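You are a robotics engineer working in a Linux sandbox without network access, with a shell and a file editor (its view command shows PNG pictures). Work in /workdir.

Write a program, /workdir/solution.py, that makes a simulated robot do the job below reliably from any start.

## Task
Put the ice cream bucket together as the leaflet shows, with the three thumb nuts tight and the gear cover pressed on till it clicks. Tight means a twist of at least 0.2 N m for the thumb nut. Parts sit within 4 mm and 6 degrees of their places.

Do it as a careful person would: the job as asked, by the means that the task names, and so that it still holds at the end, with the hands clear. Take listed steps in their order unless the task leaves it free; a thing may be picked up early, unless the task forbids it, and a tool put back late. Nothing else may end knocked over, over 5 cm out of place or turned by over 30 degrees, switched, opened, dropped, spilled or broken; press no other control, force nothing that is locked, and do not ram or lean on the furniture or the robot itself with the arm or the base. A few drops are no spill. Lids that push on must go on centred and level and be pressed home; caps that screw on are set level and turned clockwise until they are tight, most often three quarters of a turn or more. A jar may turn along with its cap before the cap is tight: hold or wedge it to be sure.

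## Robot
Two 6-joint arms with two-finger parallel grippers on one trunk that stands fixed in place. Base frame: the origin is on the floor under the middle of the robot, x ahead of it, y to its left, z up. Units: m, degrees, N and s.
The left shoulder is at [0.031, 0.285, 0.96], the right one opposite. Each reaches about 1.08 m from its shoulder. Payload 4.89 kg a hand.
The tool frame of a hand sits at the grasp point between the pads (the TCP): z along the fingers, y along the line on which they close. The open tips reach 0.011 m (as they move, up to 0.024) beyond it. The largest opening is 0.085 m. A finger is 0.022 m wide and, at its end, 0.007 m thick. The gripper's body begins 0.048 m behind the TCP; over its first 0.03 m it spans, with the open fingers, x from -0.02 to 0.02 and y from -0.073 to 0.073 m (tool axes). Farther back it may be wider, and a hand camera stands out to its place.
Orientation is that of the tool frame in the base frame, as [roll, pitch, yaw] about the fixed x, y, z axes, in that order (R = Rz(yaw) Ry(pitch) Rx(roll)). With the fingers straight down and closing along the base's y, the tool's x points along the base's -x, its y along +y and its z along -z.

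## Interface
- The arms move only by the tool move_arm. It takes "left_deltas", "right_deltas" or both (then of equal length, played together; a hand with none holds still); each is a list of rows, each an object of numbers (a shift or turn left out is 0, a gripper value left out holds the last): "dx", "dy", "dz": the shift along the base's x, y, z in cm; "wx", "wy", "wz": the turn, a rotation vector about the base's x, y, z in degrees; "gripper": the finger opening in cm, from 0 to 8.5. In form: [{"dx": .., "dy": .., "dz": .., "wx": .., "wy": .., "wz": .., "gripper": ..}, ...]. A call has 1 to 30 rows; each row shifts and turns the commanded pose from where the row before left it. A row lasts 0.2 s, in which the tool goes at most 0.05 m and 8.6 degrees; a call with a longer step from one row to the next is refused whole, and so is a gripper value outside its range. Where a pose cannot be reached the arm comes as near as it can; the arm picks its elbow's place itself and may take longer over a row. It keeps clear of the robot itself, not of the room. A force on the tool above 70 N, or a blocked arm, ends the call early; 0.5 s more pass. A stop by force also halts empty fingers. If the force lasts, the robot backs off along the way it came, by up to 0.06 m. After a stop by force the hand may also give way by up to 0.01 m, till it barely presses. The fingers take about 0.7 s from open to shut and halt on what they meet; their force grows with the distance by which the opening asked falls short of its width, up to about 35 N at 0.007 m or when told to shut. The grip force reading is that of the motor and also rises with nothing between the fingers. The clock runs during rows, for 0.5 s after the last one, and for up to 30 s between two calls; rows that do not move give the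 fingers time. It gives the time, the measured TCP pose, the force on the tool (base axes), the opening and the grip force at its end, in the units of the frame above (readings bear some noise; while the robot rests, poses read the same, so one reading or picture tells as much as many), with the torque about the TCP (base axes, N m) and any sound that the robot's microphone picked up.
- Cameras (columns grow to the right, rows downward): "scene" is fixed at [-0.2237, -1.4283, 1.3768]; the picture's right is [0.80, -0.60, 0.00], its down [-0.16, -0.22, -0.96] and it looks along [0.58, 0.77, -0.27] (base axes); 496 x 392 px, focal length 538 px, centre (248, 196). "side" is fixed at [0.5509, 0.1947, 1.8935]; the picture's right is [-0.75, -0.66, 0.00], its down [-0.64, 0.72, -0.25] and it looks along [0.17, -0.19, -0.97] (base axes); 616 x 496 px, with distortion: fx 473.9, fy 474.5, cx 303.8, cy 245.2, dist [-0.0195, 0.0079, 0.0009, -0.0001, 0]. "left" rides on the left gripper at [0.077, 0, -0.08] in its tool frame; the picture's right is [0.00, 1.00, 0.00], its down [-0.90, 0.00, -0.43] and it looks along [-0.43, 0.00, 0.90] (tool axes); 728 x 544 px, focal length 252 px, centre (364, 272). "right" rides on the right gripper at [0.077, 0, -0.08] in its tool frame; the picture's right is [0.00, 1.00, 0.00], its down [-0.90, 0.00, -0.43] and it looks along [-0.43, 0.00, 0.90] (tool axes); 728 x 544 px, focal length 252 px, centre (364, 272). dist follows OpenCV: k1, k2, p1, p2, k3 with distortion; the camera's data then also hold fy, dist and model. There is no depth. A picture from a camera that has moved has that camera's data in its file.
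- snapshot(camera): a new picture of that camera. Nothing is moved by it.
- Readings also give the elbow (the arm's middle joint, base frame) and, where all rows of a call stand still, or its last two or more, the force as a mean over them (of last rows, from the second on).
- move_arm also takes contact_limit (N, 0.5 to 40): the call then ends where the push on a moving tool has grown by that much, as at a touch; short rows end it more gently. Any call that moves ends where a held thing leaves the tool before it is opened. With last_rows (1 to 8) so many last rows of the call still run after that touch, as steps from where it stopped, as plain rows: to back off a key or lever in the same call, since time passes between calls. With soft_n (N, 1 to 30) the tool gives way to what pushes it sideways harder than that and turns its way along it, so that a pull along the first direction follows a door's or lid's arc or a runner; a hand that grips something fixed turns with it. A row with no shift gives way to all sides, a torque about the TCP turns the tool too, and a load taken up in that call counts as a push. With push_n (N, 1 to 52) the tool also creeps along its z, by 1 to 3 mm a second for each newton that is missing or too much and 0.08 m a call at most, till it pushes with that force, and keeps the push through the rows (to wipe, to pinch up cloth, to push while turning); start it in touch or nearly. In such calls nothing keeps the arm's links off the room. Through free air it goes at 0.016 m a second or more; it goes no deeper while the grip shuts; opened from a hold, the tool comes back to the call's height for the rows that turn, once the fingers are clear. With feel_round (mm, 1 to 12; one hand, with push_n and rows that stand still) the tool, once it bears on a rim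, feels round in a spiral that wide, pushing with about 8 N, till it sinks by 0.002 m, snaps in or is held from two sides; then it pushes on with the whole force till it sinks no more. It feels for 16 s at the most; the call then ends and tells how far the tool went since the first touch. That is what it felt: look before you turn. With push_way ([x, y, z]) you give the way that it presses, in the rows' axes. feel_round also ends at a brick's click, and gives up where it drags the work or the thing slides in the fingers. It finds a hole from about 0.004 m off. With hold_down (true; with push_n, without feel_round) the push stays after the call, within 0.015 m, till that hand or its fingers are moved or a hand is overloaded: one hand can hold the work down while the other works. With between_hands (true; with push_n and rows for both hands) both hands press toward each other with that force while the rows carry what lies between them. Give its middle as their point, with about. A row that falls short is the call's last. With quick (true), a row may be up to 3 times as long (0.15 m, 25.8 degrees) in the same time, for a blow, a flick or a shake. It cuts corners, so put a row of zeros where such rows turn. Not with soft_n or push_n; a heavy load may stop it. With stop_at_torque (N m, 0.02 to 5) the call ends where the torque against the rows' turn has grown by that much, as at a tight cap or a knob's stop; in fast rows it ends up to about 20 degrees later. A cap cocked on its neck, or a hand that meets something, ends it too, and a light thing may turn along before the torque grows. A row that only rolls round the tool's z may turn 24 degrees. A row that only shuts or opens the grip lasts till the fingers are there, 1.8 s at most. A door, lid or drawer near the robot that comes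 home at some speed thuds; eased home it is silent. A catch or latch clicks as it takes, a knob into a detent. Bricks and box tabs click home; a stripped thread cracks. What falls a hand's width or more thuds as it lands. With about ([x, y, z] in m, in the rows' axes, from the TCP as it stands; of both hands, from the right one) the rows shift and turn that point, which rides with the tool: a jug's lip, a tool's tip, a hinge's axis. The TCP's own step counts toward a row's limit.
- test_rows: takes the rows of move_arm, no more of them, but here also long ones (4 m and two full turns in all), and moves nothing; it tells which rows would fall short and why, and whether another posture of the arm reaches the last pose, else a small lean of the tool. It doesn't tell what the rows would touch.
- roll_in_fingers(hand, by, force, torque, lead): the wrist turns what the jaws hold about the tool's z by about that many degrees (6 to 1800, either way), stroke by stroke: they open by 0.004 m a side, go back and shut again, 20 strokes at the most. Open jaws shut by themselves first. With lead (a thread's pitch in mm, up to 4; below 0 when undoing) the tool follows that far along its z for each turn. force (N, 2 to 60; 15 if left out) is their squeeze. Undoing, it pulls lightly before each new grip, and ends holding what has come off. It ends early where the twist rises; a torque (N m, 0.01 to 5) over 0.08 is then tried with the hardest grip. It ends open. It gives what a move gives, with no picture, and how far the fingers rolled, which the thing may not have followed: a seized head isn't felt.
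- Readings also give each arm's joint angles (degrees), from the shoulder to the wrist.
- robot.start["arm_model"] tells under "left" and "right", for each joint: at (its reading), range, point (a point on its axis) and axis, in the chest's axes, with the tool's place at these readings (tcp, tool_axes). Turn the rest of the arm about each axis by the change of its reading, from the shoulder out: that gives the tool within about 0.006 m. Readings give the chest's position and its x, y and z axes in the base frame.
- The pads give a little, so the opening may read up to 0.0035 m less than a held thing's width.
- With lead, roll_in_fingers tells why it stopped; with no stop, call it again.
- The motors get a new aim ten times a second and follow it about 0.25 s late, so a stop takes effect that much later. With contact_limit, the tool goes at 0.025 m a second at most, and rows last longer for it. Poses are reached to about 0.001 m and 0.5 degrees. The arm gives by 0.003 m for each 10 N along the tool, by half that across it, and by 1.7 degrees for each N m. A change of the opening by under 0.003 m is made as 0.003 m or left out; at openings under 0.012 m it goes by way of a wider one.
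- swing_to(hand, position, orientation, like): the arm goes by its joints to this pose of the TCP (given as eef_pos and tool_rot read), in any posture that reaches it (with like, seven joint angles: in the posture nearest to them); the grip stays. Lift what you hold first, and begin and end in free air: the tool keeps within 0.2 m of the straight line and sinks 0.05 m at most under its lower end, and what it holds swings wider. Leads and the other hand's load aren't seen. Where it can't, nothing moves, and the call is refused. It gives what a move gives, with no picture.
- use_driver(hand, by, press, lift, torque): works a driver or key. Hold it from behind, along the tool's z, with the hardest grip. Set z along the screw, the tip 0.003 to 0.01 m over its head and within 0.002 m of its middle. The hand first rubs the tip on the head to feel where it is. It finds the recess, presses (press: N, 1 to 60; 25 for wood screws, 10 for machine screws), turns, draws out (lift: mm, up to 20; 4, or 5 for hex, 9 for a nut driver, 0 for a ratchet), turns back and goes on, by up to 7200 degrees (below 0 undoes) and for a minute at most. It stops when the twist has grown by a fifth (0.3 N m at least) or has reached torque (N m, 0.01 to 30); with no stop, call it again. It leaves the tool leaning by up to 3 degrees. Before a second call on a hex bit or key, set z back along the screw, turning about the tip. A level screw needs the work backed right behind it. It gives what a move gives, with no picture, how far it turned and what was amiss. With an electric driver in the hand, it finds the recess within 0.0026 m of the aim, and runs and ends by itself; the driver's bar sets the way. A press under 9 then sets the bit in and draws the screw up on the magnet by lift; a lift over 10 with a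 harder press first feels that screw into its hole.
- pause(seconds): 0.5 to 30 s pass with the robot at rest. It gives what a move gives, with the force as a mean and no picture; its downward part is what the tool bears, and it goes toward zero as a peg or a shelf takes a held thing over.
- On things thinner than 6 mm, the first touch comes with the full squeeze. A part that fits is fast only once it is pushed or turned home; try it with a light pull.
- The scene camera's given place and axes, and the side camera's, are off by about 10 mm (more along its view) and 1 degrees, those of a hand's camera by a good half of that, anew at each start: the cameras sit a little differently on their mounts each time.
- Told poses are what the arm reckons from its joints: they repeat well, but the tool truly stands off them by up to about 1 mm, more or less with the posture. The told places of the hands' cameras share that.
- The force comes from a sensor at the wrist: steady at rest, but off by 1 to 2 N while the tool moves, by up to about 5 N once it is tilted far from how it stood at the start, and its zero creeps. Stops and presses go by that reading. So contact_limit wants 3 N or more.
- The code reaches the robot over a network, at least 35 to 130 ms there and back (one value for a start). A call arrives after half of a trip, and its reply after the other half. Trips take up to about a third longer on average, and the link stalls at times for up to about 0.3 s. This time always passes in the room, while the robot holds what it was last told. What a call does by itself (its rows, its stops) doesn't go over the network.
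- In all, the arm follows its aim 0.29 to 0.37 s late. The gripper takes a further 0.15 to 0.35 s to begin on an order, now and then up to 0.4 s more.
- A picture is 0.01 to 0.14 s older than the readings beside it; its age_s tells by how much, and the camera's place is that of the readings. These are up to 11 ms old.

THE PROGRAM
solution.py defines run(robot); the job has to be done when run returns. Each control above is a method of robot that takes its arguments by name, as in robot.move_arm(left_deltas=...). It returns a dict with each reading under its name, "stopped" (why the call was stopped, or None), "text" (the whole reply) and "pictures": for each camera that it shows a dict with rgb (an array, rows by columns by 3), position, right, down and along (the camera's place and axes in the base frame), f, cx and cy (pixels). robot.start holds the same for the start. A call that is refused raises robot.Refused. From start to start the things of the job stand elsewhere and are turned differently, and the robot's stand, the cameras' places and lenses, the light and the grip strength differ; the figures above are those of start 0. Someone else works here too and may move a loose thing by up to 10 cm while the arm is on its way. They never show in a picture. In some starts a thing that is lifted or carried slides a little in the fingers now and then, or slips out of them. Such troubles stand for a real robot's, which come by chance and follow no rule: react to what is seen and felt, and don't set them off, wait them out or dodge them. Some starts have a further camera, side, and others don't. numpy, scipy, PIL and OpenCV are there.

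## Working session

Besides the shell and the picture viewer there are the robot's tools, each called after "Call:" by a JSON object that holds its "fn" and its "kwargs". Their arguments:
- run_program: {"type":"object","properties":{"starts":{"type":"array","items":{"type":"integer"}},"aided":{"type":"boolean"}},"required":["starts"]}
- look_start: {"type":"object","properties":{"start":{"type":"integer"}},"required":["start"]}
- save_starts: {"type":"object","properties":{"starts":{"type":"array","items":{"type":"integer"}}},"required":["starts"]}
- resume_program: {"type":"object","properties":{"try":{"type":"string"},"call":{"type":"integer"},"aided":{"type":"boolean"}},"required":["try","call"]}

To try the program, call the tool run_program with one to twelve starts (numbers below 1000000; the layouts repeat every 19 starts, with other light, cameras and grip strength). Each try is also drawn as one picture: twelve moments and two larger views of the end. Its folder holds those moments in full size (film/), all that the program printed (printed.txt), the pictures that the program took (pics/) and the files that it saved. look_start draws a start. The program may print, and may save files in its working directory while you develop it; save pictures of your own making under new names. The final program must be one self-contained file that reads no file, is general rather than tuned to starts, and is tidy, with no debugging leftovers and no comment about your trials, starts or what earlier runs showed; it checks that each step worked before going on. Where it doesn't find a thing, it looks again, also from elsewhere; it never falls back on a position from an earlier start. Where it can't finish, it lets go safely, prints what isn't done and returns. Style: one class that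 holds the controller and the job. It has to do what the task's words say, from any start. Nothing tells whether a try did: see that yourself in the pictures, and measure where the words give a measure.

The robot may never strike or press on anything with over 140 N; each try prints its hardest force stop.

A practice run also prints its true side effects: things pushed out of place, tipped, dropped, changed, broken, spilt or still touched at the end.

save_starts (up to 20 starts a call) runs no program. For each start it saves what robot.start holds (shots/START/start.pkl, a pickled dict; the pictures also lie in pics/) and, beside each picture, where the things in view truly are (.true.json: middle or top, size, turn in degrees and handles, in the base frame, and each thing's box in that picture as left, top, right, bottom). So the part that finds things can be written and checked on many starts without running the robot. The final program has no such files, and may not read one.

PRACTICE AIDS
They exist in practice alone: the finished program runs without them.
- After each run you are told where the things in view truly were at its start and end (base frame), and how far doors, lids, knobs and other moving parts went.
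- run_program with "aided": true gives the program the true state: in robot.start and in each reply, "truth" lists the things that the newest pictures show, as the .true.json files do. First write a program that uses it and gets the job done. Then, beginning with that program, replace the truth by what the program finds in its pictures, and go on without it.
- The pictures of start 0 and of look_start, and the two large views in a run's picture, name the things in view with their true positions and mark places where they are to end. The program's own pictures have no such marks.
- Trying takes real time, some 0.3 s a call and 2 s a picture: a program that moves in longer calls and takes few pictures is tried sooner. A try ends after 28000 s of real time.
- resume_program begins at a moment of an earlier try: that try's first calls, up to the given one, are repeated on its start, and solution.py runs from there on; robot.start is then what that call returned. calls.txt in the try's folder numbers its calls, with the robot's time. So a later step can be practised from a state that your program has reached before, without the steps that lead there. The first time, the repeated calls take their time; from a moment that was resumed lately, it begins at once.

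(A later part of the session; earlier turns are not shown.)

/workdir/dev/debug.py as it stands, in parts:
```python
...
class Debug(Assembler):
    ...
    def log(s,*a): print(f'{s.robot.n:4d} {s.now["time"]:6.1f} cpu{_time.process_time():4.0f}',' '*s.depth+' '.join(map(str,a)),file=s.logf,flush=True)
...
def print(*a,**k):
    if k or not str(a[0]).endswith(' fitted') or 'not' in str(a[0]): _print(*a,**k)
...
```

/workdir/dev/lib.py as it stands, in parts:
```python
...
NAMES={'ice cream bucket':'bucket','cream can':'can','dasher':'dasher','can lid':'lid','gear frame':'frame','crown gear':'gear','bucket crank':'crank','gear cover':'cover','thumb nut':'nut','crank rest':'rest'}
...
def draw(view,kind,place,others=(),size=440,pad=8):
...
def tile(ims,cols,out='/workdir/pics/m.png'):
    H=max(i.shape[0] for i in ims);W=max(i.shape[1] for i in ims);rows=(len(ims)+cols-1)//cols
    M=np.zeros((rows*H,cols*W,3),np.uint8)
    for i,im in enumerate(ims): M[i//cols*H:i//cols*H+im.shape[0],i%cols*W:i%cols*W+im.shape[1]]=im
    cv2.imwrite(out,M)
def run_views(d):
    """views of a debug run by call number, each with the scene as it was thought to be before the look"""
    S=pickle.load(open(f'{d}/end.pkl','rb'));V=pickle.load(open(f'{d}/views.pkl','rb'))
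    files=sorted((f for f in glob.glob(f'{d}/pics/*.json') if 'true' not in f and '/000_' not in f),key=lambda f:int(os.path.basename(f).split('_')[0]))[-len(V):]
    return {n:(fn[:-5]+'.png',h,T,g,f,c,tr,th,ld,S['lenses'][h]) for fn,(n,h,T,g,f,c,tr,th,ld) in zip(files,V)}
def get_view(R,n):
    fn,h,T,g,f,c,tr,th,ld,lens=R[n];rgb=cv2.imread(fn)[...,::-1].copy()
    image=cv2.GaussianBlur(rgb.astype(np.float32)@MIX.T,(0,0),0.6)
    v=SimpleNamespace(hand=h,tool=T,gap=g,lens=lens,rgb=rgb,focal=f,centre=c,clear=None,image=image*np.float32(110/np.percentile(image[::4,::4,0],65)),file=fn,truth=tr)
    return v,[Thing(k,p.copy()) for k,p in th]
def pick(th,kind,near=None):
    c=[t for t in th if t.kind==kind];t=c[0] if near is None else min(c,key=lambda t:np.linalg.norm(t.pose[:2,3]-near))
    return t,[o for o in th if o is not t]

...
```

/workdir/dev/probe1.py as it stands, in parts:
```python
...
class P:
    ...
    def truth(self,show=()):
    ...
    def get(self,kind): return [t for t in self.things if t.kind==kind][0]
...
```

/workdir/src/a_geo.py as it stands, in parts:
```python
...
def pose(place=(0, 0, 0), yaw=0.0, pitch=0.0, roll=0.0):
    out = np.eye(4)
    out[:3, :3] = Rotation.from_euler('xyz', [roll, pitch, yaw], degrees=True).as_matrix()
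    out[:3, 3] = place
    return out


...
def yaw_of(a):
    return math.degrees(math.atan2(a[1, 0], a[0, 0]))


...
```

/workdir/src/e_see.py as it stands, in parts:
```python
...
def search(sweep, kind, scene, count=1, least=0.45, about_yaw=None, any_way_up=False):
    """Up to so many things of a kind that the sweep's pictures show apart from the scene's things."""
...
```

```bash
cd /workdir && sed -n 1,250p src/e_see.py
```

```text
# ---------------------------------------------------------------- pictures

MIX = np.array([[0.35, 0.35, 0.35], [1, -1, 0], [0.3, 0.3, -0.6]], np.float32)


def told_camera(picture):
    camera = pose(picture['position'])
    camera[:3, :3] = Rotation.from_matrix(np.c_[picture['right'], picture['down'], picture['along']]).as_matrix()
    return camera


def make_view(picture, hand, gap, lens):
    """A hand camera's picture with the tool's pose; lens holds the camera's told and measured mount."""
    rgb = np.asarray(picture['rgb'], np.uint8)
    image = cv2.GaussianBlur(rgb.astype(np.float32) @ MIX.T, (0, 0), 0.6)
    return SimpleNamespace(hand=hand, tool=told_camera(picture) @ inverse(lens.told), gap=gap, lens=lens, rgb=rgb,
                           focal=picture['f'], centre=np.array([picture['cx'], picture['cy']]) - 0.5, clear=None,
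                           image=image * np.float32(110 / np.percentile(image[::4, ::4, 0], 65)))


def camera_of(view):
    return view.tool @ view.lens.mount


def pixels(view, seen):
    """Where points given in the camera's frame show in the picture."""
    return seen[..., :2] / np.maximum(seen[..., 2:], 0.005) * view.focal + view.centre


def blotted(mask, view, clouds, placing):
    """The mask without the hull of each cloud of points, placed so in the camera's frame."""
    mask = mask.copy()
    for seen in (carry(placing, points) for points in clouds):
        if (seen[:, 2] > 0.01).any():
            cv2.fillConvexPoly(mask, cv2.convexHull(np.round(pixels(view, seen[seen[:, 2] > 0.01])).astype(np.int32)), 0)
    return mask


def clear_of_hand(view):
    """A mask of the picture without its border and the hand's own fingers."""
    if view.clear is None:
        inner = np.pad(np.ones(np.array(view.rgb.shape[:2]) - 8, np.uint8), 4)
        fingers = [skin_of([solid], 0.012) for solid in finger_solids(view.gap)]
        view.clear = cv2.erode(blotted(inner, view, fingers, inverse(view.lens.mount)), np.ones((5, 5), np.uint8))
    return view.clear


def read_at(image, uv):
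    """The image's values at the nearest pixels; the border stands for all that lies outside."""
    at = np.clip(uv + 0.5, 0, [image.shape[1] - 1, image.shape[0] - 1]).astype(int)
    return image[at[..., 1], at[..., 0]]


@lru_cache(maxsize=None)
def sharp_edges(kind, spacing):
    edges = np.concatenate([edges_of(solid, spacing) for solid in SOLIDS[kind]])
    return edges[distance_to(SOLIDS[kind], edges[:, 0] + 0.0004 * edges[:, 2]) > 0.00012]


def outline(view, kind, place, others=()):
    """Rows of (point, tangent), in a part's own frame, of the edges that the view shows of it."""
    camera = camera_of(view)
    eye = carry(inverse(place), camera[:3, 3])
    distance = np.linalg.norm(eye - np.mean(BOUNDS[kind], axis=0))
    spacing = 0.0015 if distance < 0.13 else 0.003 if distance < 0.28 else 0.005
    flanks = np.concatenate([edges_of(solid, spacing, eye) for solid in SOLIDS[kind]])
    flanks = flanks[distance_to(SOLIDS[kind], flanks[:, 0] + 0.0004 * flanks[:, 2]) > 0.00012]
    edges = np.concatenate([sharp_edges(kind, spacing), flanks])
    if kind != 'pads':
        edges = edges[read_at(clear_of_hand(view), pixels(view, carry(inverse(camera) @ place, edges[:, 0]))) > 0]
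    edges = edges[first_hit(SOLIDS[kind], eye, edges[:, 0] + 0.0004 * edges[:, 2] - eye)[0] > 1]
    for other in others:
        eye = carry(inverse(other.pose), camera[:3, 3])
        rays = carry(inverse(other.pose) @ place, edges[:, 0] + 0.0004 * edges[:, 2]) - eye
        if (first_hit([HULLS[other.kind]], eye, rays)[0] < 1).any() or distance_to([HULLS[other.kind]], eye[None])[0] < 0:
            edges = edges[first_hit(SOLIDS[other.kind], eye, rays)[0] > 0.995]
    return edges[:, :2]


def in_picture(view, edges, placing):
    """The edges' points in the camera's frame, their pixels and their normals in the picture."""
    seen = carry(placing, edges[:, 0])
    uv = pixels(view, seen)
    along = unit(pixels(view, carry(placing, edges[:, 0] + 1e-4 * edges[:, 1])) - uv)
    return seen, uv, along[:, ::-1] * (1, -1)


def nearest_edge(view, uv, normals, width):
    """For each pixel, how far along its normal the likeliest edge within the width lies, and its strength."""
    steps = np.arange(-width - 1, width + 1.01, 0.5)
    lines = []
    for side in (-0.7, 0.7):
        at = ((uv + side * normals[:, ::-1] * (1, -1))[:, None] + steps[:, None] * normals[:, None]).astype(np.float32)
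        lines.append(cv2.remap(view.image, at[..., 0], at[..., 1], cv2.INTER_CUBIC, borderMode=cv2.BORDER_REPLICATE))
    middle = (lines[0] + lines[1]) / 2
    across = np.linalg.norm(middle[:, 2:] - middle[:, :-2], axis=2)
    along = np.linalg.norm(lines[0] - lines[1], axis=2)[:, 2:-2] / 1.4
    peak, steps = across[:, 1:-1], steps[2:-2]
    merit = peak / (peak + 12) * np.exp(-(steps / width) ** 2)
    merit *= (peak >= across[:, :-2]) & (peak > across[:, 2:]) & (peak > 1.4 * along)
    row, best = np.arange(len(uv)), merit.argmax(1)
    before, top, after = (across[row, best + k] for k in range(3))
    return steps[best] + 0.25 * (before - after) / np.minimum(before - 2 * top + after, -1e-6), top * (merit.max(1) > 0)


def pulls(view, edges, place, width):
    """How the picture's edges pull on a part's pose and on the camera's mount: slopes, offsets and weights."""
    camera = camera_of(view)
    seen, uv, normals = in_picture(view, edges, inverse(camera) @ place)
    offsets, strength = nearest_edge(view, uv, normals, width)
    weights = (strength > 3) * strength / (strength + 10) / (1 + (offsets / (0.35 * width)) ** 2) ** 2
    slope = np.c_[normals, -(normals * seen[:, :2]).sum(1) / seen[:, 2]] * view.focal / seen[:, 2:]
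    points, slope = carry(camera, seen), slope @ camera[:3, :3].T
    on_part = np.c_[slope, np.cross(points - place[:3, 3], slope)]
    on_mount = -np.c_[slope @ view.tool[:3, :3], np.cross(points - camera[:3, 3], slope) @ view.tool[:3, :3]]
    return SimpleNamespace(on_part=on_part, on_mount=on_mount, offsets=offsets, weights=weights,
                           met=(strength > 5) & (abs(offsets) < 0.9))


def edge_tensor(image):
    """The direction (as a doubled angle) of the edge at each pixel, scaled by how sure an edge it is."""
    gx, gy = (cv2.Sobel(image, -1, k, 1 - k, scale=1 / 8) for k in (1, 0))
    a, b = (cv2.transform(product, np.ones((1, 3))) for product in (gx * gx - gy * gy, 2 * gx * gy))
    square = cv2.magnitude(a, b) + 4
    share = 1 / (square + 5 * cv2.sqrt(square))
    return cv2.merge([a * share, b * share])


def edge_support(view, tensor, edges, placings):
    """For each placing of a part in the camera's frame, how well the picture's edges bear its outline out."""
    normals = in_picture(view, edges, placings[len(placings) // 2])[2]
    doubled = np.c_[normals[:, 0] ** 2 - normals[:, 1] ** 2, 2 * normals[:, 0] * normals[:, 1]]
    uv = pixels(view, edges[:, 0] @ placings[:, :3, :3].transpose(0, 2, 1) + placings[:, None, :3, 3])
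    return (read_at(tensor, uv) * doubled).sum(2).mean(1)


def find_pads(views):
    """Shifts a camera's mount till the open pads show where the pictures have them."""
    lens, edges = views[0].lens, outline(views[0], 'pads', views[0].tool)[::3]
    tensor = cv2.GaussianBlur(sum(edge_tensor(view.image) for view in views), (0, 0), 1.0)
    for span, step in ((np.array([0.021, 0.018, 0.03]), 0.001), (np.full(3, 0.002), 0.0004)):
        shifts = grid_of(*[np.arange(-half, half + 1e-6, step) for half in span])
        support = []
        for some in np.array_split(shifts, 1 + len(shifts) // 4000):
            placings = np.tile(inverse(lens.mount), (len(some), 1, 1))
            placings[:, :3, 3] -= some @ lens.mount[:3, :3]
            support.append(edge_support(views[0], tensor, edges, placings))
        lens.mount = pose(shifts[np.concatenate(support).argmax()]) @ lens.mount


# ---------------------------------------------------------------- fitting models to pictures

SIGHT = 0.52


class Thing:
    def __init__(self, kind, place):
        self.kind, self.pose = kind, place


def body(things, shift, twist, axes=np.eye(3)):
    """Things that move as one in a fit, with how far they may be expected to: mm and degrees, along the axes."""
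    weights = np.zeros((6, 6))
    for first, slack in ((0, np.ones(3) * shift / 1000), (3, np.radians(np.ones(3) * twist))):
        weights[first:first + 3, first:first + 3] = axes @ np.diag(slack ** -2.0) @ axes.T
    return SimpleNamespace(things=things, weights=weights, before=things[0].pose.copy())


def standing(thing, shift=10):
    """The body of a thing that stands on the table."""
    if thing.kind == 'crank' or tumbled(thing):
        return body([thing], (shift, shift, 1.5), (3, 3, 10))
    return body([thing], (shift, shift, 0.1), (0.05, 0.05, 10 if thing.kind in TURNED else 0.01))


def sightings(views, thing, scene):
    """The views that show a thing from near enough, each with its outline there."""
    others = [other for other in scene if other is not thing]
    middle, found = carry(thing.pose, np.mean(BOUNDS[thing.kind], axis=0)), []
    for view in views:
        seen = carry(inverse(camera_of(view)), middle)
        if seen[2] > 0.02 and np.linalg.norm(seen) < SIGHT:
            edges = outline(view, thing.kind, thing.pose, others)
            if len(edges) >= 8:
                found.append((view, edges))
    return found


def adjust(views, bodies, scene, widths, lenses=()):
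    """Moves the bodies, and the mounts of the lenses, till the models' edges lie on the pictures' edges."""
    size = 6 * (len(bodies) + len(lenses))
    lens_at = {id(lens): 6 * (len(bodies) + k) for k, lens in enumerate(lenses)}
    terms = [(6 * k, group, thing, view, edges) for k, group in enumerate(bodies) for thing in group.things
             for view, edges in sightings(views, thing, scene)]
    terms += [(None, None, Thing('pads', view.tool), view, outline(view, 'pads', view.tool))
              for view in views if lenses and view.gap > WIDEST - 0.0005]
    for width in widths:
        normal, right = np.zeros((size, size)), np.zeros(size)
        for first, group, thing, view, edges in terms:
            pull, slopes = pulls(view, edges, thing.pose, width), np.zeros((len(edges), size))
            if group:
                lever = thing.pose[:3, 3] - group.things[0].pose[:3, 3]
                slopes[:, first:first + 6] = pull.on_part
                slopes[:, first + 3:first + 6] += np.cross(lever, pull.on_part[:, :3])
            if id(view.lens) in lens_at:
                slopes[:, lens_at[id(view.lens)]:][:, :6] = pull.on_mount
            normal += slopes.T * pull.weights @ slopes
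            right += slopes.T * pull.weights @ pull.offsets
        priors = [(group.weights, difference(group.before, group.things[0].pose)) for group in bodies]
        priors += [(np.diag(np.repeat([0.01, 0.005], 3) ** -2), difference(lens.told, lens.mount)) for lens in lenses]
        for k, (weights, way_back) in enumerate(priors):
            normal[6 * k:6 * k + 6, 6 * k:6 * k + 6] += weights
            right[6 * k:6 * k + 6] += weights @ way_back
        steps = np.linalg.solve(normal, right).reshape(-1, 6)
        for group, step in zip(bodies, steps):
            motion = nudged(group.things[0].pose, step) @ inverse(group.things[0].pose)
            for thing in group.things:
                thing.pose = motion @ thing.pose
        for lens, step in zip(lenses, steps[len(bodies):]):
            lens.mount = nudged(lens.mount, step)


def agreement(views, thing, scene):
    """The share of a thing's outline that the pictures show an edge for, and how many points were tried."""
    met = [pulls(view, edges, thing.pose, 2).met for view, edges in sightings(views, thing, scene)]
    count = sum(map(len, met))
    return sum(map(np.sum, met)) / (count + 5), count


def refit(views, thing, scene, shift, twist, axes=np.eye(3)):
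    """Fits a thing that is about where it was thought to be; gives its agreement."""
    group = body([thing], shift, twist, axes)
    for widths in ((5, 4, 3), (2, 2)):
        adjust(views, [group], scene, widths)
    return agreement(views, thing, scene)


def hunt(views, thing, scene, shift, twist, axes, pivot):
    """The best fit of a thing that may have shifted and turned about the pivot by that much, with its agreement."""
    seen = sightings(views, thing, scene)
    tensors = [cv2.GaussianBlur(edge_tensor(view.image), (0, 0), 2.0) for view, _ in seen]
    span = np.r_[np.ones(3) * shift / 1000, np.radians(np.ones(3) * twist)]
    chance = np.random.default_rng(0)
    steps = chance.uniform(-1, 1, (4000, 6)) * span
    for narrowing in (0.2, 0.08, 0):
        places = np.tile(pose(-pivot) @ thing.pose, (len(steps), 1, 1))
        places[:, :3] = Rotation.from_rotvec(steps[:, 3:] @ axes.T).as_matrix() @ places[:, :3]
        places[:, :3, 3] += pivot + steps[:, :3] @ axes.T
```

```bash
cd /workdir && cat > /tmp/a.py <<'E'
exec(open('/workdir/dev/lib.py').read())
d='runs/020_start76';R=run_views(d)
print(sorted(R)[-60:])
for n in (316,):
    v,th=get_view(R,n)
    for t in v.truth if isinstance(v.truth,list) else v.truth['things']:
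        if t['name'] in NAMES: print(t['name'],t['centre'],t['yaw'],t['tilt'],t.get('size'))
    f,o=pick(th,'frame');print(f.pose[:3,3],yaw_of(f.pose));b,_=pick(th,'bucket');print(b.pose[:3,3],yaw_of(b.pose))
    c,oc=pick(th,'crank');print(c.pose[:3,3],yaw_of(c.pose))
    tile([draw(v,'frame',f.pose,o,size=800),cv2.resize(v.rgb[...,::-1],None,fx=1.1,fy=1.1)],2)
E
python /tmp/a.py; grep -n "SITS" runs/020_start76/log.txt | cut -c1-170
```

```text
[356, 358, 360, 363, 365, 367, 369, 371, 374, 376, 378, 380, 385, 387, 389, 391, 398, 400, 403, 405, 407, 409, 411, 413, 415, 417, 420, 423, 425, 427, 430, 433, 438, 440, 442, 444, 447, 449, 451, 453, 455, 458, 461, 463, 465, 467, 469, 471, 473, 476, 478, 480, 482, 484, 486, 488, 492, 495, 500, 502]
ice cream bucket [0.682, -0.122, 0.827] -84.0 0 [0.226, 0.248, 0.175]
cream can [0.683, -0.133, 0.813] 122.0 0 [0.097, 0.097, 0.115]
dasher [0.685, -0.133, 0.843] -84.0 0 [0.088, 0.088, 0.165]
can lid [0.684, -0.134, 0.875] -37.0 0 [0.106, 0.106, 0.029]
gear frame [0.684, -0.128, 0.915] -85.0 0 [0.24, 0.242, 0.046]
crown gear [0.685, -0.134, 0.915] -69.0 0 [0.053, 0.053, 0.022]
bucket crank [0.695, -0.234, 0.913] -84.0 1 [0.177, 0.028, 0.094]
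gear cover [0.787, -0.459, 0.773] -41.0 0 [0.072, 0.072, 0.066]
thumb nut [0.795, -0.152, 0.912] 47.0 0 [0.027, 0.027, 0.017]
thumb nut [0.673, -0.021, 0.912] -23.0 0 [0.027, 0.027, 0.017]
thumb nut [0.578, -0.174, 0.912] 3.0 0 [0.027, 0.027, 0.017]
crank rest [0.669, -0.374, 0.792] -100.0 0 [0.102, 0.08, 0.104]
[ 0.69 -0.13  0.89] -84.80352323570406
[ 0.68 -0.13  0.74] -84.80417871297766
[ 0.69 -0.13  0.95] -84.70699235438764
130:  75  166.6 cpu  30   SITS [-1.4  0.9  0.8] [  0.2  -0.1 119.8] can err [0.3 0.5 0.6] lean 0.1/0
177:  99  207.4 cpu  31   SITS [1.5 0.6 1.3] [   0.4    0.3 -179.9] dasher err [-0.5  0.7  1.3] dyaw -0.5 lean 0.3/0
237: 129  255.6 cpu  33   SITS [ 0.4 -0.8  0.8] [ -0.    0.  105.1] lid err [-0.2 -0.1  0.6] lean 0.0/0
299: 160  306.8 cpu  36   SITS [0.5 1.2 0.5] [-0.5 -0.3  0. ] frame err [ 2.1 -1.1  0.1] dyaw -0.6 lean 0.6/0
352: 188  519.1 cpu  38   SITS [-0.8  0.2  0.4] [-0.6 -0.2  0. ] nut err [ 1.  -0.3  0.2] lean 0.7/0
434: 233  801.0 cpu  41   SITS [-0.5  0.7 -0.8] [ 0.3 -0.1  0. ] nut err [ 0.9 -0.  -0.1] lean 0.3/0
488: 263 1019.5 cpu  42   SITS [-0.2 -0.2  0.2] [0.3 0.2 0. ] nut err [ 1.7 -0.6  0. ] lean 0.4/0
554: 296 1071.4 cpu  46   SITS [ 0.3 -0.1  0.7] [-0.5 -0.1 45.2] gear err [-0.4  0.   0.4] lean 0.5/0
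753: 400 1259.2 cpu  57   SITS [-0.7 -1.   3. ] [-1.1 -0.7 -0.7] crank err [-1.6 -2.6  3.5] dyaw -0.9 lean 1.3/0
774: 411 1275.6 cpu  58   SITS [0.7 0.7 0.9] [ 0.1  0.3 -0.1] crank err [ 0.  -0.1 -0.6] dyaw -0.2 lean 0.3/0
940: 502 1449.5 cpu  65   SITS [ 0.1 -0.9  0.4] [0.1 0.4 1.6] cover err [0.5 0.  0. ] dyaw 1.3 lean 0.4/0
```

View /workdir/pics/m.png

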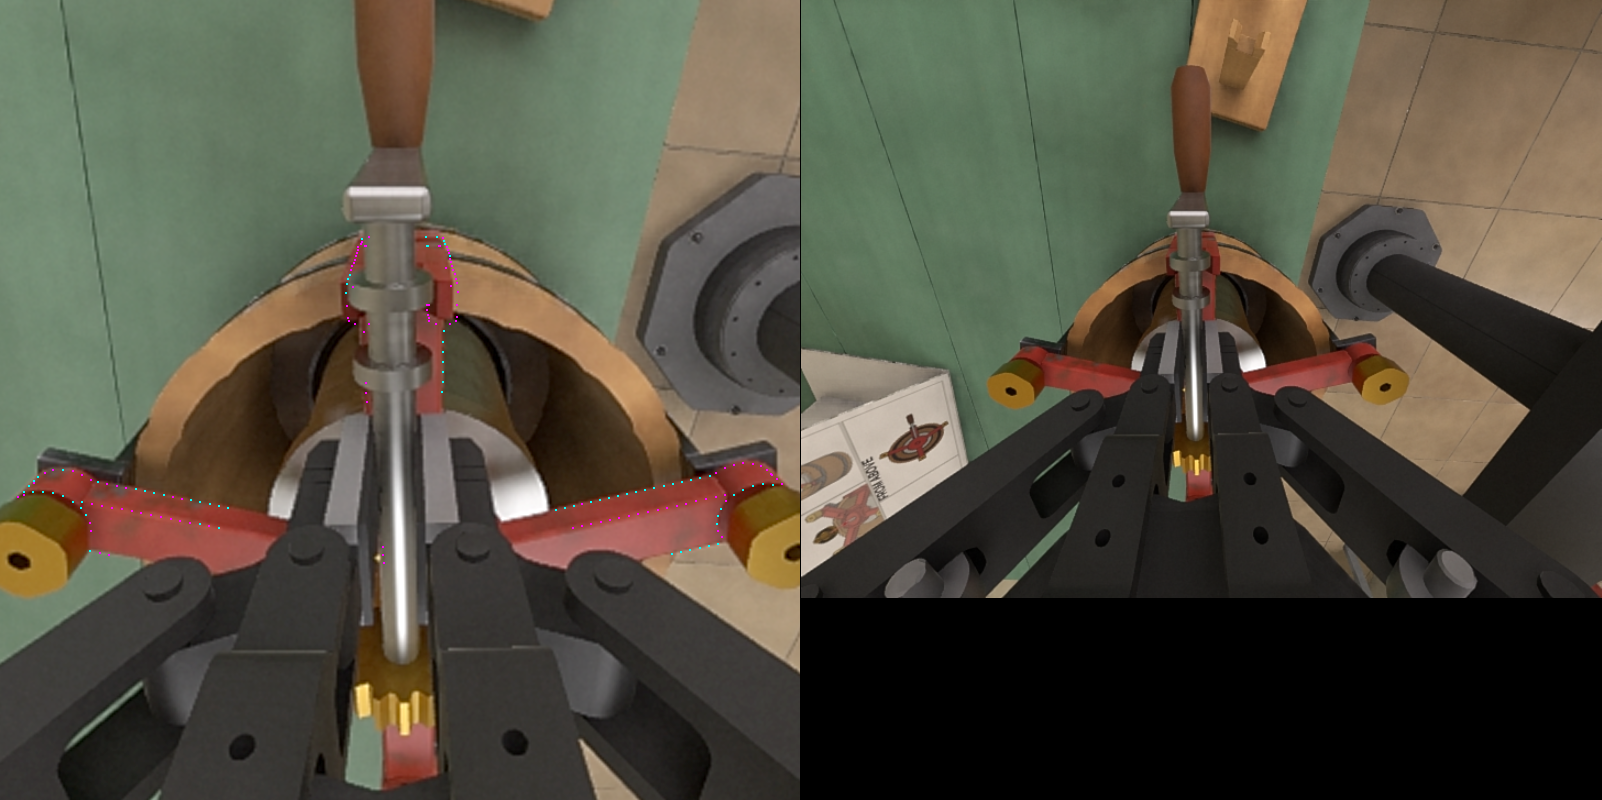

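```bash
cd /workdir && cat > /tmp/b.py <<'E'
import re,glob,collections,numpy as np
st=collections.defaultdict(list)
for d in sorted(glob.glob('runs/01[678]_*')+glob.glob('runs/020_*')):
    try: L=open(d+'/log.txt').read().splitlines()
    except: continue
    kind=None;cur=None;yaw=None
    for i,l in enumerate(L):
        m=re.search(r'FOUND bucket \[.*?\] (-?\d+)',l)
        if m: yaw=float(m[1])
        m=re.search(r'> fit (\w+)',l)
        if m: kind=m[1]
        if '> insert' in l: cur=dict(d=d[5:],sinks=[],feel=[],yaw=yaw);st[kind].append(cur)
        if cur is not None:
            if '> sink' in l:
                m=re.search(r'\[ *(-?[\d.]+) +(-?[\d.]+) +(-?[\d.]+) *\] gap',L[i+1])
                if m: cur['sinks'].append(np.array(list(map(float,m.groups()))))
            if 'feel_round' in l:
                m=re.search(r'\[ *(-?[\d.]+) +(-?[\d.]+) +(-?[\d.]+) *\] gap',l);cur['feel'].append(np.array(list(map(float,m.groups()))))
for k,v in st.items():
    print(k,len(v),collections.Counter(len(c['sinks']) for c in v),'feel',sum(bool(c['feel']) for c in v))
    if k in('crank','frame'):
        for c in v:
            if len(c['sinks'])>1:
                a=np.radians(c['yaw']);R=np.array([[np.cos(a),np.sin(a),0],[-np.sin(a),np.cos(a),0],[0,0,1]])
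                print('   ',c['d'],c['yaw'],'sinks',*[np.round(R@(s-c['sinks'][0]),1) for s in c['sinks'][1:]],'feel',*[np.round(R@(s-c['sinks'][0]),1) for s in c['feel']])
E
python /tmp/b.py
```

```text
can 48 Counter({1: 46, 0: 2}) feel 0
dasher 46 Counter({1: 46}) feel 0
lid 48 Counter({1: 45, 0: 3}) feel 0
frame 48 Counter({1: 34, 2: 12, 0: 2}) feel 9
    016_start47 -1.0 sinks [  1.1   0.1 -20. ] feel
    016_start49 1.0 sinks [ 0.1 -0.4 -5.1] feel
    017_start51 -85.0 sinks [ 1.5 -0.8 -2.2] feel [ -0.8  -6.5 -22.3]
    017_start58 -179.0 sinks [-0.3  0.6 -3.3] feel [  0.    0.9 -12.1]
    018_start52 1.0 sinks [-0.5 -1.2 -0.6] feel [ -3.2   0.9 -14.5]
    018_start53 93.0 sinks [-0.5  1.5 -1.1] feel [  0.2   0.8 -21.6]
    018_start53 93.0 sinks [-0.8 -0.1 -0.1] feel [ -0.6  -0.1 -23.1]
    020_start53 93.0 sinks [-0.2  0.3 -8.5] feel [  2.2   3.5 -21.4]
    020_start70 -86.0 sinks [  1.9  -3.  -11.2] feel [  5.2  -7.2 -21.8]
    020_start72 93.0 sinks [ 0.2 -0.2  8.4] feel [  0.6  -2.  -13.3]
    020_start77 -178.0 sinks [-0.5  0.9 -5.3] feel
    020_start78 -94.0 sinks [-0.2 -0.1 -0.2] feel [ -0.6  -2.5 -10.6]
nut 139 Counter({1: 94, 2: 36, 0: 9}) feel 29
gear 46 Counter({2: 30, 1: 12, 0: 4}) feel 22
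crank 44 Counter({1: 27, 2: 10, 3: 4, 0: 3}) feel 10
    016_start44 -89.0 sinks [0.  0.1 0.4] feel [ -0.3   0.8 -10.4]
    016_start50 -177.0 sinks [-0.8  0.8 -4.8] feel [  1.2   1.3 -11.3]
    017_start40 -94.0 sinks [-2.  -0.4 -9.8] [ -1.3   1.  -10.5] feel [ -0.5   2.2 -10.8]
    017_start56 -100.0 sinks [-1.2 -0.4 -9.8] [ 4.2 -1.7 -9.1] feel [  2.7  -1.7 -10.1]
    017_start57 -86.0 sinks [0.1 1.6 2.9] feel [-0.1 -0.1 -5.3]
    017_start58 -179.0 sinks [ -1.2  -0.1 -10.1] feel [  3.6  -1.4 -10.9]
    017_start59 -94.0 sinks [ 0.5 -0.4  0.2] feel [ 1.7 -0.1 -9.9]
    018_start40 -94.0 sinks [-0.5  0.7 -9. ] feel
    018_start61 177.0 sinks [-0.4  0.2 -5.1] feel
    020_start72 93.0 sinks [-0.2  0.2 -6.2] feel
    020_start74 -8.0 sinks [-0.2  0.7 -4.9] feel
    020_start76 -86.0 sinks [ 0.8  0.3 -0.4] [ 4.   0.1 -1.3] feel [ 1.9 -0.1 -5.8] [  7.4   1.  -11.2]
    020_start76 -86.0 sinks [ 0.3  0.1 -0.7] [ 2.4 -0.3 -1.1] feel [ 3.1 -1.4 -7.5] [ 2.  -0.9 -9. ]
    020_start77 -178.0 sinks [0.  0.2 0. ] feel [ 0.2  1.  -6.2]
cover 51 Counter({2: 25, 1: 16, 0: 10}) feel 22
```

```bash
cd /workdir && cat src/c_arm.py; sed -n 60,170p src/d_plan.py
```

```text
# ---------------------------------------------------------------- the arms and hands

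HANDS = ('left', 'right')
DOWN = pose(pitch=180)
SHOULDER = np.array([0.06, 0.42, 0.96])
UPPER_ARM, FOREARM, SIDE_STEP, WRIST_LINK, HAND_LENGTH = 0.425, 0.392, 0.134, 0.1, 0.242
JOINT_RANGES = np.array([[-170, 170], [-95, 112], [2, 164], [-66, 273], [-170, 170], [-175, 175]])
FULL_STRETCH = 0.812
WIDEST = 0.085
SETTLING_ROWS = 4


def cross(a, b):
    return np.array([a[1] * b[2] - a[2] * b[1], a[2] * b[0] - a[0] * b[2], a[0] * b[1] - a[1] * b[0]])


def mirror(hand):
    return np.array([1.0, 1.0 if hand == 'left' else -1.0, 1.0])


def posture(hand, tool):
    """The elbow-up posture for a tool pose: joint angles, stretch, and points along wrist and forearm."""
    flip = mirror(hand)
    x, z = tool[:3, 0] * flip, tool[:3, 2] * flip
    wrist = tool[:3, 3] * flip - HAND_LENGTH * z - SHOULDER
    heading = math.atan2(wrist[1], wrist[0]) + math.asin(min(1.0, SIDE_STEP / math.hypot(wrist[0], wrist[1])))
    ahead = np.array([math.cos(heading), math.sin(heading), 0])
    aside = cross(ahead, UP)
    link = unit(cross(aside, z))
    joint = wrist - WRIST_LINK * link
    stretch = math.hypot(joint @ ahead, joint[2])
    elbow = math.acos(min(1.0, (stretch ** 2 - UPPER_ARM ** 2 - FOREARM ** 2) / (2 * UPPER_ARM * FOREARM)))
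    lift = math.atan2(joint @ ahead, joint[2]) - math.atan2(FOREARM * math.sin(elbow), UPPER_ARM + FOREARM * math.cos(elbow))
    angles = np.degrees([-heading, lift, elbow, lift + elbow + math.atan2(link[2], link @ ahead),
                         math.acos(min(1.0, max(-1.0, z @ aside))), math.atan2(x @ cross(z, link), -x @ link)])
    knee, end = UPPER_ARM * (ahead * math.sin(lift) + UP * math.cos(lift)), joint - SIDE_STEP * aside
    balls = [wrist, wrist + 0.05 * z, (wrist + joint) / 2, joint, (joint + end) / 2]
    balls += [end + share * (knee - end) for share in (0, 0.15, 0.3, 0.45, 0.6)]
    within = (angles > JOINT_RANGES[:, 0] + 3).all() and (angles < JOINT_RANGES[:, 1] - 3).all()
    return SimpleNamespace(angles=angles, stretch=stretch, balls=(np.array(balls) + SHOULDER) * flip,
                           reached=within and stretch <= FULL_STRETCH and 25 < angles[4] < 155)


def drawn_in(hand, tool):
    """The pose, drawn toward the shoulder as far as is needed to reach it."""
    for _ in range(6):
        beyond = posture(hand, tool).stretch - FULL_STRETCH
        if beyond <= 0:
            break
        tool = pose(unit((SHOULDER * mirror(hand) - tool[:3, 3]) * (1, 1, 0)) * (beyond + 0.002)) @ tool
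    return tool


def raised(a, height):
    return pose(UP * height) @ a


def glide(a, b, pace=0.045, laps=0):
    """Poses from a (left out) to b, a row apart, that turn about the vertical as far as they can, and laps more."""
    change = b[:3, :3] @ a[:3, :3].T
    yaw = math.degrees(math.atan2(change[1, 0] - change[0, 1], change[0, 0] + change[1, 1])) + 360 * laps
    step = difference(b, a)
    step[3:] = Rotation.from_matrix(turn(UP, -yaw) @ change).as_rotvec()
    count = max(1, math.ceil(np.linalg.norm(step[:3]) / pace), math.ceil(math.hypot(yaw, math.degrees(np.linalg.norm(step[3:]))) / 7.5))
    return [nudged(nudged(a, share * step), np.r_[0, 0, 0, 0, 0, math.radians(share * yaw)])
            for share in np.arange(1, count + 1) / count]


def tip_reach(gap):
    """How far the finger tips stand beyond the TCP at this opening."""
    return 0.024 - 0.0571 * (1 - math.sqrt(1 - (gap / 0.1142 - 0.103) ** 2))


def finger_solids(gap):
    """Pads, fingers, links and palm of a gripper, in its tool frame."""
    y, tip = gap * 500, tip_reach(gap) * 1000
    solids = []
    for yaw in (0, 180):
        solids += [box((-11, 11), (y, y + 7), (tip - 37.5, tip), yaw),
                   box((-8, 8), (y + 7, y + 13), (tip - 42, tip - 8), yaw),
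                   box((-14, 14), (0.8 * y, y + 19), (-60, tip - 37), yaw),
                   box((-14, 14), (y + 17, y + 33), (-60, tip - 43), yaw),
                   box((-14, 14), (y, min(y + 48, 74)), (-70, tip - 57), yaw)]
    return solids + [box((-20, 20), (-68, 68), (-120, -48))]


@lru_cache(maxsize=None)
def hand_skin(gap_mm):
    """Points all over a hand with its camera."""
    bulk = [rod((0, 0, -190), 110, 42), box((58, 112), (-25, 25), (-125, -70)), box((-55, 58), (-18, 18), (-125, -80)),
            box((30, 90), (-10, 10), (-150, -100))]
    return np.r_[skin_of(finger_solids(gap_mm / 1000), 0.009), skin_of(bulk, 0.015)]
STEPS = [('can', None), ('dasher', None), ('lid', None), ('frame', None), *[('nut', stud) for stud in STUDS],
         ('gear', None), ('crank', None), ('cover', None)]
SURVEY = [(0.60, 0.35, 1.12, 0, 0), (0.84, 0.42, 1.08, 0, 10), (0.84, 0.12, 1.08, -15, 15), (0.72, 0.02, 1.05, -20, 0),
          (0.76, 0.18, 1.03, 80, 0), (0.76, 0.40, 1.03, -90, 10), (0.80, 0.25, 1.05, -150, 0)]
WORK_AREA = ((0.45, -0.8), (1.3, 0.8))


def clears(kind, grip, opening):
    return distance_to(SOLIDS[kind], carry(grip, hand_skin(round(opening * 1000)))).min() > 0.002


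def grip_at(how, spot, height, tilt):
    return raised(spot, height) @ pose(pitch=180 + tilt) @ pose(UP * (0.008 - tip_reach(how.width)))


@lru_cache(maxsize=None)
def upright_grips(kind):
    how, grips = HOLDS[kind], []
    for tilt, spot in product(range(-60, 61, 10), how.spots):
        height = how.height + 0.008 * math.cos(math.radians(tilt)) + 0.011 * abs(math.sin(math.radians(tilt)))
        tried = (grip_at(how, spot, height + extra, tilt) for extra in sorted({0, how.leeway}))
        grips += islice(((grip, abs(tilt)) for grip in tried if clears(kind, grip, how.opening)), 1)
    return grips


def tumbled_grips(thing):
    """Grips that keep the fingers off the table and still get a good bite; the less of it, the dearer."""
    how, grips, tip = TUMBLED_HOLDS[thing.kind], [], tip_reach(TUMBLED_HOLDS[thing.kind].width)
    corners = grid_of((-0.011, 0.011), (-how.opening / 2 - 0.007, how.opening / 2 + 0.007), [tip])
    pads = grid_of(np.arange(-0.01, 0.011, 0.002), (-how.width / 2, how.width / 2), tip - np.arange(0.001, 0.03, 0.002))
    for tilt, spot, extra in product(range(-170, 181, 10), how.spots, sorted({0, how.leeway})):
        tool = thing.pose @ grip_at(how, spot, how.height + extra, tilt)
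        if tool[2, 2] < 0.01:
            grip = inverse(thing.pose) @ raised(tool, max(0, TABLE + 0.003 - carry(tool, corners)[:, 2].min()))
            touching = distance_to(SOLIDS[thing.kind], carry(grip, pads)) < 0.0012
            bite = min(touching[pads[:, 1] > 0].sum(), touching[pads[:, 1] < 0].sum())
            if bite >= 8 and clears(thing.kind, grip, how.opening):
                grips.append((grip, 300 / bite))
    return grips


def tumbled(thing):
    return lean_of(thing.pose) > 35


def ways_to_hold(thing):
    """How a thing is held, and the tool's poses in its frame that keep the open hand off it, with their costs."""
    if tumbled(thing):
        return TUMBLED_HOLDS[thing.kind], tumbled_grips(thing)
    grips = upright_grips(thing.kind)
    if thing.kind == 'cover':   # best held with the slot toward the camera
        grips = [(grip, price + min(30, 300 * (1 - math.cos(math.radians(yaw_of(grip)))))) for grip, price in grips]
    return HOLDS[thing.kind], grips


def ways_to_set_down(thing, turns):
    """Lists of the poses, about the origin, in which a thing may be set down: first upright, then less and less so."""
    kind = thing.kind
    yield [pose(yaw=yaw_of(thing.pose) + yaw) @ UPRIGHT[kind] for yaw in turns]
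    for lean in (40, 90) if lean_of(thing.pose) > 120 else ():
        yield [resting(kind, pose(yaw=yaw, pitch=lean) @ pose(yaw=spin)) for yaw in ROUND[::2] for spin in (0, 180)]
    if tumbled(thing):
        top_ahead = pose(yaw=-math.degrees(math.atan2(thing.pose[1, 2], thing.pose[0, 2]))) @ thing.pose
        yield [resting(kind, pose(yaw=yaw) @ top_ahead) for yaw in (150, 180, 210)]


def backed(tool, distance):
    return tool @ pose(-distance * UP)


def effort(hand, tool, rise):
    """What it costs the arm to be at a pose and to rise from there (infinite where it can't), and its wrist's roll."""
    low, high = posture(hand, tool), posture(hand, raised(tool, rise))
    if not (low.reached and high.reached and posture(hand, backed(tool, 0.05)).reached):
        return math.inf, 0
    cost = 20 * high.stretch + 400 * max(0, high.stretch - 0.79) + 0.03 * abs(low.angles[5]) + 15 * (1 + tool[2, 2])
    return cost, low.angles[5]


def reaches(hand, point, spare=0.012):
    """Whether a hand gets to a point with its fingers straight down, with some reach to spare."""
    return posture(hand, pose(point) @ DOWN).stretch < FULL_STRETCH - spare


def awkwardness(bucket, spare=0.012):
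    """How much of a bucket at this pose is beyond one of the hands; infinite if a stud is beyond both."""
    studs = [sum(reaches(hand, carry(bucket @ pose(yaw=stud), (STUD_CIRCLE / 1000, 0, 0.235)), spare) for hand in HANDS) for stud in STUDS]
    return 6 - sum(studs) + sum(2 for hand in HANDS if not reaches(hand, bucket[:3, 3] + 0.31 * UP)) if min(studs) else math.inf


def in_the_way(thing, track):
    """Whether the bucket would come near a thing along a track, or stand too close to it at the end."""
    skin = skin_now(thing)[::4]
    distances = np.linalg.norm(skin[:, None, :2] - track[:, :2], axis=2)
    needed = np.minimum(np.where(skin[:, 2] > TABLE + 0.12, 0.145, 0.125), distances[:, 0] - 0.002)
    close = np.linalg.norm(middle_of(thing)[:2] - track[[0, -1], :2], axis=1)
    return bool((distances.min(1) < needed).any() or close[1] < min(0.16, close[0] - 0.002))


def skin_now(thing):
    return carry(thing.pose, SKINS[thing.kind])


def top_of(thing):
    return carry(thing.pose, UP * BOUNDS[thing.kind][1][2])


def middle_of(thing):
    return carry(thing.pose, np.mean(BOUNDS[thing.kind], axis=0))
```

```bash
cd /workdir && sed -n 250,445p src/e_see.py
```

```text
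        places[:, :3, 3] += pivot + steps[:, :3] @ axes.T
        support = sum((edge_support(view, tensor, edges[::1 + len(edges) // 120], inverse(camera_of(view)) @ places)
                       for (view, edges), tensor in zip(seen, tensors)), np.zeros(len(places)))
        steps = np.repeat(steps[np.argsort(-support)[:40]], 50, axis=0) + chance.normal(size=(2000, 6)) * span * narrowing
    found = Thing(thing.kind, places[support.argmax()])
    others = [other for other in scene if other is not thing]
    share = refit(views, found, others, np.array(shift) / 3, np.array(twist) / 3, axes)[0]
    return found.pose, share


def turn_of(view, bucket, scene):
    """By how much the bucket's lugs show that it has turned; 0 unless that is plain."""
    yaws, edges = np.arange(-14, 14.1, 0.5), outline(view, 'lugs', bucket.pose, scene)
    if len(edges) < 25:
        return 0
    placings = inverse(camera_of(view)) @ bucket.pose @ np.array([pose(yaw=yaw) for yaw in yaws])
    support = edge_support(view, cv2.GaussianBlur(edge_tensor(view.image), (0, 0), 1.0), edges, placings)
    return yaws[support.argmax()] * (support.max() > support[abs(yaws) < 1.1].max() + 0.07)


def slot_of(views, cover, scene):
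    """The yaw, in the cover's own frame, at which its wall looks unlike the band above; None if the views show no slot."""
    normals = np.array([turn(UP, yaw)[:, 0] for yaw in range(360)])
    points = 0.035 * normals + np.array([0.038, 0.036, 0.029, 0.026, 0.023, 0.02])[:, None, None] * UP
    unlike, weight = np.zeros((2, 360))
    for view in views:
        eye = camera_of(view)[:3, 3]
        rays = carry(inverse(cover.pose), eye) - points[-1]
        uv = pixels(view, carry(inverse(camera_of(view)) @ cover.pose, points)).astype(np.float32)
        facing = (unit(rays * (1, 1, 0)) * normals).sum(1)
        shown = np.maximum(facing - 0.25, 0) * read_at(clear_of_hand(view), uv).min(0) / np.linalg.norm(rays, axis=1) ** 2
        for other in (other for other in scene if other is not cover):
            origin = carry(inverse(other.pose), eye)
            shown *= first_hit(SOLIDS[other.kind], origin, carry(inverse(other.pose) @ cover.pose, points[2]) - origin)[0] > 1
        logs = np.log(cv2.remap(view.rgb, uv[..., 0], uv[..., 1], cv2.INTER_LINEAR) + 12.0)
        unlike += shown * np.clip(np.linalg.norm(logs[2:] - logs[:2].mean(0), axis=2) / 0.3 - 0.4, 0, 1).mean(0)
        weight += shown
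    offsets = np.arange(-26, 27)
    around = (np.arange(360)[:, None] + offsets) % 360
    profile, known = (unlike / (weight + 1e-9))[around], (weight[around] > 2).all(1)
    flanks = np.maximum(profile[:, :7].mean(1), profile[:, -7:].mean(1))
    contrast = known * (profile[:, 10:-10].mean(1) - flanks)
    best = contrast.argmax()
    if contrast[best] < 0.5:
        return None
    gap = np.clip(2 * (profile[best] - flanks[best]) / contrast[best] - 0.3, 0, 1)
    return wrap(best + gap @ offsets / gap.sum())


# ---------------------------------------------------------------- finding things on the table

CELL = 0.0025
LAYER = 0.004
TURNED = dict(bucket=360, frame=360, dasher=180, rest=360, crank=360)
LOOKALIKE_YAWS = dict(bucket=(105, -105, 150, -150), rest=(180,))


def new_sweep(views, low, high, known=()):
    """An area, to be mapped from above at any height, from all that the views show beside the known things."""
    size = tuple(int(n) for n in np.ceil((np.array(high) - low) / CELL))
    clouds = [carry(thing.pose, skin_of([solid], 0.012)) for thing in known for solid in SOLIDS[thing.kind]]
    return SimpleNamespace(views=views, clouds=clouds, corner=np.array(low, float), size=size, layers={})


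def from_above(sweep, view, image, height, spread=1.6):
    """The image as a map of a level plane (rows along y), and how well the view shows each cell."""
    camera = inverse(camera_of(view))
    lens = np.array([[view.focal, 0, view.centre[0]], [0, view.focal, view.centre[1]], [0, 0, 1]])
    matrix = lens @ np.c_[camera[:3, :2] * CELL, carry(camera, (*sweep.corner, height))]
    unhidden = blotted(clear_of_hand(view), view, [points[points[:, 2] > height] for points in sweep.clouds], camera)
    mapped, clear = (cv2.warpPerspective(source, matrix, sweep.size, flags=cv2.INTER_LINEAR | cv2.WARP_INVERSE_MAP)
                     for source in (image, unhidden))
    eye = camera_of(view)[:3, 3]
    x, y = (np.arange(count, dtype=np.float32) for count in sweep.size)
    ahead = np.float32(matrix[2, 0]) * x + (np.float32(matrix[2, 1]) * y + np.float32(matrix[2, 2]))[:, None] > 0.02
    far = (x * CELL + np.float32(sweep.corner[0] - eye[0])) ** 2 + (y[:, None] * CELL + np.float32(sweep.corner[1] - eye[1])) ** 2
    steep = np.clip(1.4 - far / np.float32(spread * (eye[2] - height) ** 2 + 1e-6), 0, 1)
    return mapped, steep * (cv2.erode(clear, np.ones((3, 3), np.uint8)) & ahead)


def layer_of(sweep, level):
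    """The edges that the views agree on at one height over the table."""
    if level not in sweep.layers:
        total, weight = np.zeros((*sweep.size[::-1], 2), np.float32), np.float32(0.4)
        for view in sweep.views:
            mapped, shown = from_above(sweep, view, view.image, TABLE + level * LAYER)
            total += edge_tensor(mapped) * shown[..., None]
            weight = weight + shown
        sweep.layers[level] = cv2.split(cv2.GaussianBlur(total / weight[..., None], (0, 0), 0.6))
    return sweep.layers[level]


def top_edges(kind, lying):
    """Rows of (point, tangent) of the edges that a part shows from above."""
    eye = carry(inverse(lying), 3 * UP)
    spacing = max(0.002, np.linalg.norm(np.subtract(*BOUNDS[kind])[:2]) / 35)
    edges = np.concatenate([edges_of(solid, spacing, where) for solid in SOLIDS[kind] for where in (None, eye)])
    outer = edges[:, 0] + 0.0004 * edges[:, 2]
    edges = edges[(distance_to(SOLIDS[kind], outer) > 0.00012) & (first_hit(SOLIDS[kind], eye, outer - eye)[0] > 1)]
    edges = edges @ lying[:3, :3].T + np.outer((1, 0, 0), lying[:3, 3])
    edges = edges[(abs(edges[:, 1, 2]) < 0.7) & (edges[:, 2, 2] > -0.3)]
    return edges[::1 + len(edges) // 150, :2]


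def likely_places(sweep, kind, lying, count, about_yaw):
    """The poses at which a part's top edges best fit the mapped ones, the best one first."""
    edges = top_edges(kind, lying)
    reach = np.hypot(*edges[:, 0, :2].T).max()
    span = 360 if 5 < lean_of(lying) < 175 else TURNED.get(kind, 1)
    yaws = np.arange(0, span, min(15, math.degrees(0.0055 / reach)))
    yaws = [yaw for yaw in yaws if about_yaw is None or abs(wrap(yaw - about_yaw)) < 45]
    layers = [layer_of(sweep, round(z / LAYER)) for z in edges[:, 0, 2]]
    (wide, high), rim = sweep.size, int(reach / CELL) + 2
    best, best_yaw = np.zeros((high, wide), np.float32), np.zeros((high, wide))
    for yaw in yaws:
        score = np.zeros((high + 2 * rim, wide + 2 * rim), np.float32)
        points, tangents = edges.transpose(1, 0, 2) @ turn(UP, yaw).T
        doubled = 2 * np.arctan2(tangents[:, 1], tangents[:, 0]) + np.pi
        for (x, y), angle, (a, b) in zip(rim - np.round(points[:, :2] / CELL).astype(int), doubled, layers):
            score[y:y + high, x:x + wide] += cv2.addWeighted(a, math.cos(angle), b, math.sin(angle), 0)
        score = score[rim:-rim, rim:-rim] / len(edges)
        best_yaw[score > best] = yaw
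        best = np.maximum(best, score)
    places = []
    for _ in range(count):
        y, x = np.unravel_index(best.argmax(), best.shape)
        places.append(pose((*(sweep.corner + CELL * np.array([x, y])), TABLE), best_yaw[y, x]) @ lying)
        cv2.circle(best, (int(x), int(y)), 6, 0, -1)
    return places


def overlap(thing, other, allowed=0.0):
    """Whether more than the allowed share of a thing lies inside the other, or most of it hugs the other."""
    depths = distance_to(SOLIDS[other.kind], carry(inverse(other.pose) @ thing.pose, SKINS[thing.kind]))
    return (depths < -0.003).mean() > allowed or np.median(depths) < 0.004


def search(sweep, kind, scene, count=1, least=0.45, about_yaw=None, any_way_up=False):
    """Up to so many things of a kind that the sweep's pictures show apart from the scene's things."""
    rated = []
    for lying in [UPRIGHT[kind]] + [CRANK_ON_REST] * (kind == 'crank') + LYING.get(kind, []) * any_way_up:
        tried = [Thing(kind, place) for place in likely_places(sweep, kind, lying, count + 10, about_yaw)]
        if about_yaw is None:
            tried[1:1] = [Thing(kind, tried[0].pose @ pose(yaw=yaw)) for yaw in LOOKALIKE_YAWS.get(kind, ())]
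        apart = (thing for thing in tried if not any(overlap(thing, other, 0.06 * any_way_up) for other in scene))
        for thing in islice(apart, count + 4):
            adjust(sweep.views, [standing(thing)], scene, (8, 6, 4, 3, 2, 2) if kind == 'can' or tumbled(thing) else (4, 3, 2, 2))
            share = agreement(sweep.views, thing, scene)[0]
            if share > least * (0.9 if kind in ('crank', 'rest') else 1):
                rated.append((share + (kind == 'bucket' and 3 * agreement(sweep.views, Thing('lugs', thing.pose), scene)[0]), thing))
    found = []
    for _, thing in sorted(rated, key=lambda r: -r[0]):
        if not any(overlap(thing, other) for other in found):
            found.append(thing)
    return found[:count]


def footprints(area, clouds):
    """A map that has 1 within the hull of each cloud of points, seen from above."""
    covered = np.zeros(area.size[::-1], np.uint8)
    for points in clouds:
        if len(points):
            cv2.fillConvexPoly(covered, cv2.convexHull(np.round((points[:, :2] - area.corner) / CELL).astype(np.int32)), 1)
    return covered


def distances_from(covered):
    return CELL * cv2.distanceTransform(1 - covered, cv2.DIST_L2, 5)


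def on_map(area, values, points):
    return read_at(values, (np.asarray(points)[..., :2] - area.corner) / CELL)


def map_table(sweep, scene):
    """Maps of the distance to the table's edge, and to whatever else than the scene's things stands on it."""
    feet = footprints(sweep, [skin_now(thing) for thing in scene])
    between = footprints(sweep, [np.array([thing.pose[:3, 3] for thing in scene])]) > cv2.dilate(feet, np.ones((25, 25)))
    bare, shown = np.zeros((2, *feet.shape))
    for hand in HANDS:
        maps = [from_above(sweep, view, cv2.blur(np.log(view.rgb + np.float32(8)), (3, 3)), TABLE, 6)
                for view in sweep.views if view.hand == hand]
        maps = [(logs[..., ::2] - logs[..., 1:2], weight > 0) for logs, weight in maps]
        hues = np.concatenate([hue[seen & between] for hue, seen in maps])
        usual = max(hues[::len(hues) // 100], key=lambda hue: (abs(hues[::20] - hue).max(1) < 0.05).sum())
        bare += sum(seen & (np.linalg.norm(hue - usual, axis=2) < 0.12) for hue, seen in maps)
        shown += sum(seen for _, seen in maps)
    mostly = cv2.morphologyEx((bare > 0.5 * shown).astype(np.uint8), cv2.MORPH_OPEN, np.ones((5, 5)))
    border = max(cv2.findContours(mostly, cv2.RETR_EXTERNAL, cv2.CHAIN_APPROX_SIMPLE)[0], key=cv2.contourArea)
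    top = footprints(sweep, [cv2.boxPoints(cv2.minAreaRect(border)) * CELL + sweep.corner])
    clutter = cv2.morphologyEx(top & (bare == 0) & (feet == 0), cv2.MORPH_OPEN, np.ones((13, 13)))
    return SimpleNamespace(corner=sweep.corner, size=sweep.size, inside=distances_from(1 - top), apart=distances_from(clutter))
```

```bash
cd /workdir && cat src/a_geo.py src/b_parts.py src/c_arm.py src/d_plan.py src/e_see.py src/f_job.py > /tmp/plain.py; python -m pyflakes /tmp/plain.py 2>&1 | head; awk 'length>120' /tmp/plain.py | wc -l; awk 'length>130' /tmp/plain.py | wc -l; awk '{ if (length>m) m=length } END {print m}' /tmp/plain.py; python - <<'E'
import ast,re
src=open('/tmp/plain.py').read();t=ast.parse(src)
names=[n.name for n in ast.walk(t) if isinstance(n,(ast.FunctionDef,ast.ClassDef))]
for n in t.body:
    if isinstance(n,ast.Assign):
        names+=[x.id for tg in n.targets for x in ast.walk(tg) if isinstance(x,ast.Name)]
    if isinstance(n,(ast.Import,ast.ImportFrom)): names+=[a.asname or a.name for a in n.names]
for n in names:
    c=len(re.findall(r'\b'+n+r'\b',src))
    if c<2: print('unused',n)
E
python -c "import black" 2>&1; python -c "import autopep8" 2>&1; python -c "import pycodestyle" 2>&1
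```

```text
python3.13: No module named pyflakes
50
6
141
unused run
Traceback (most recent call last):
  File "<string>", line 1, in <module>
    import black
ModuleNotFoundError: No module named 'black'
Traceback (most recent call last):
  File "<string>", line 1, in <module>
    import autopep8
ModuleNotFoundError: No module named 'autopep8'
Traceback (most recent call last):
  File "<string>", line 1, in <module>
    import pycodestyle
ModuleNotFoundError: No module named 'pycodestyle'
```

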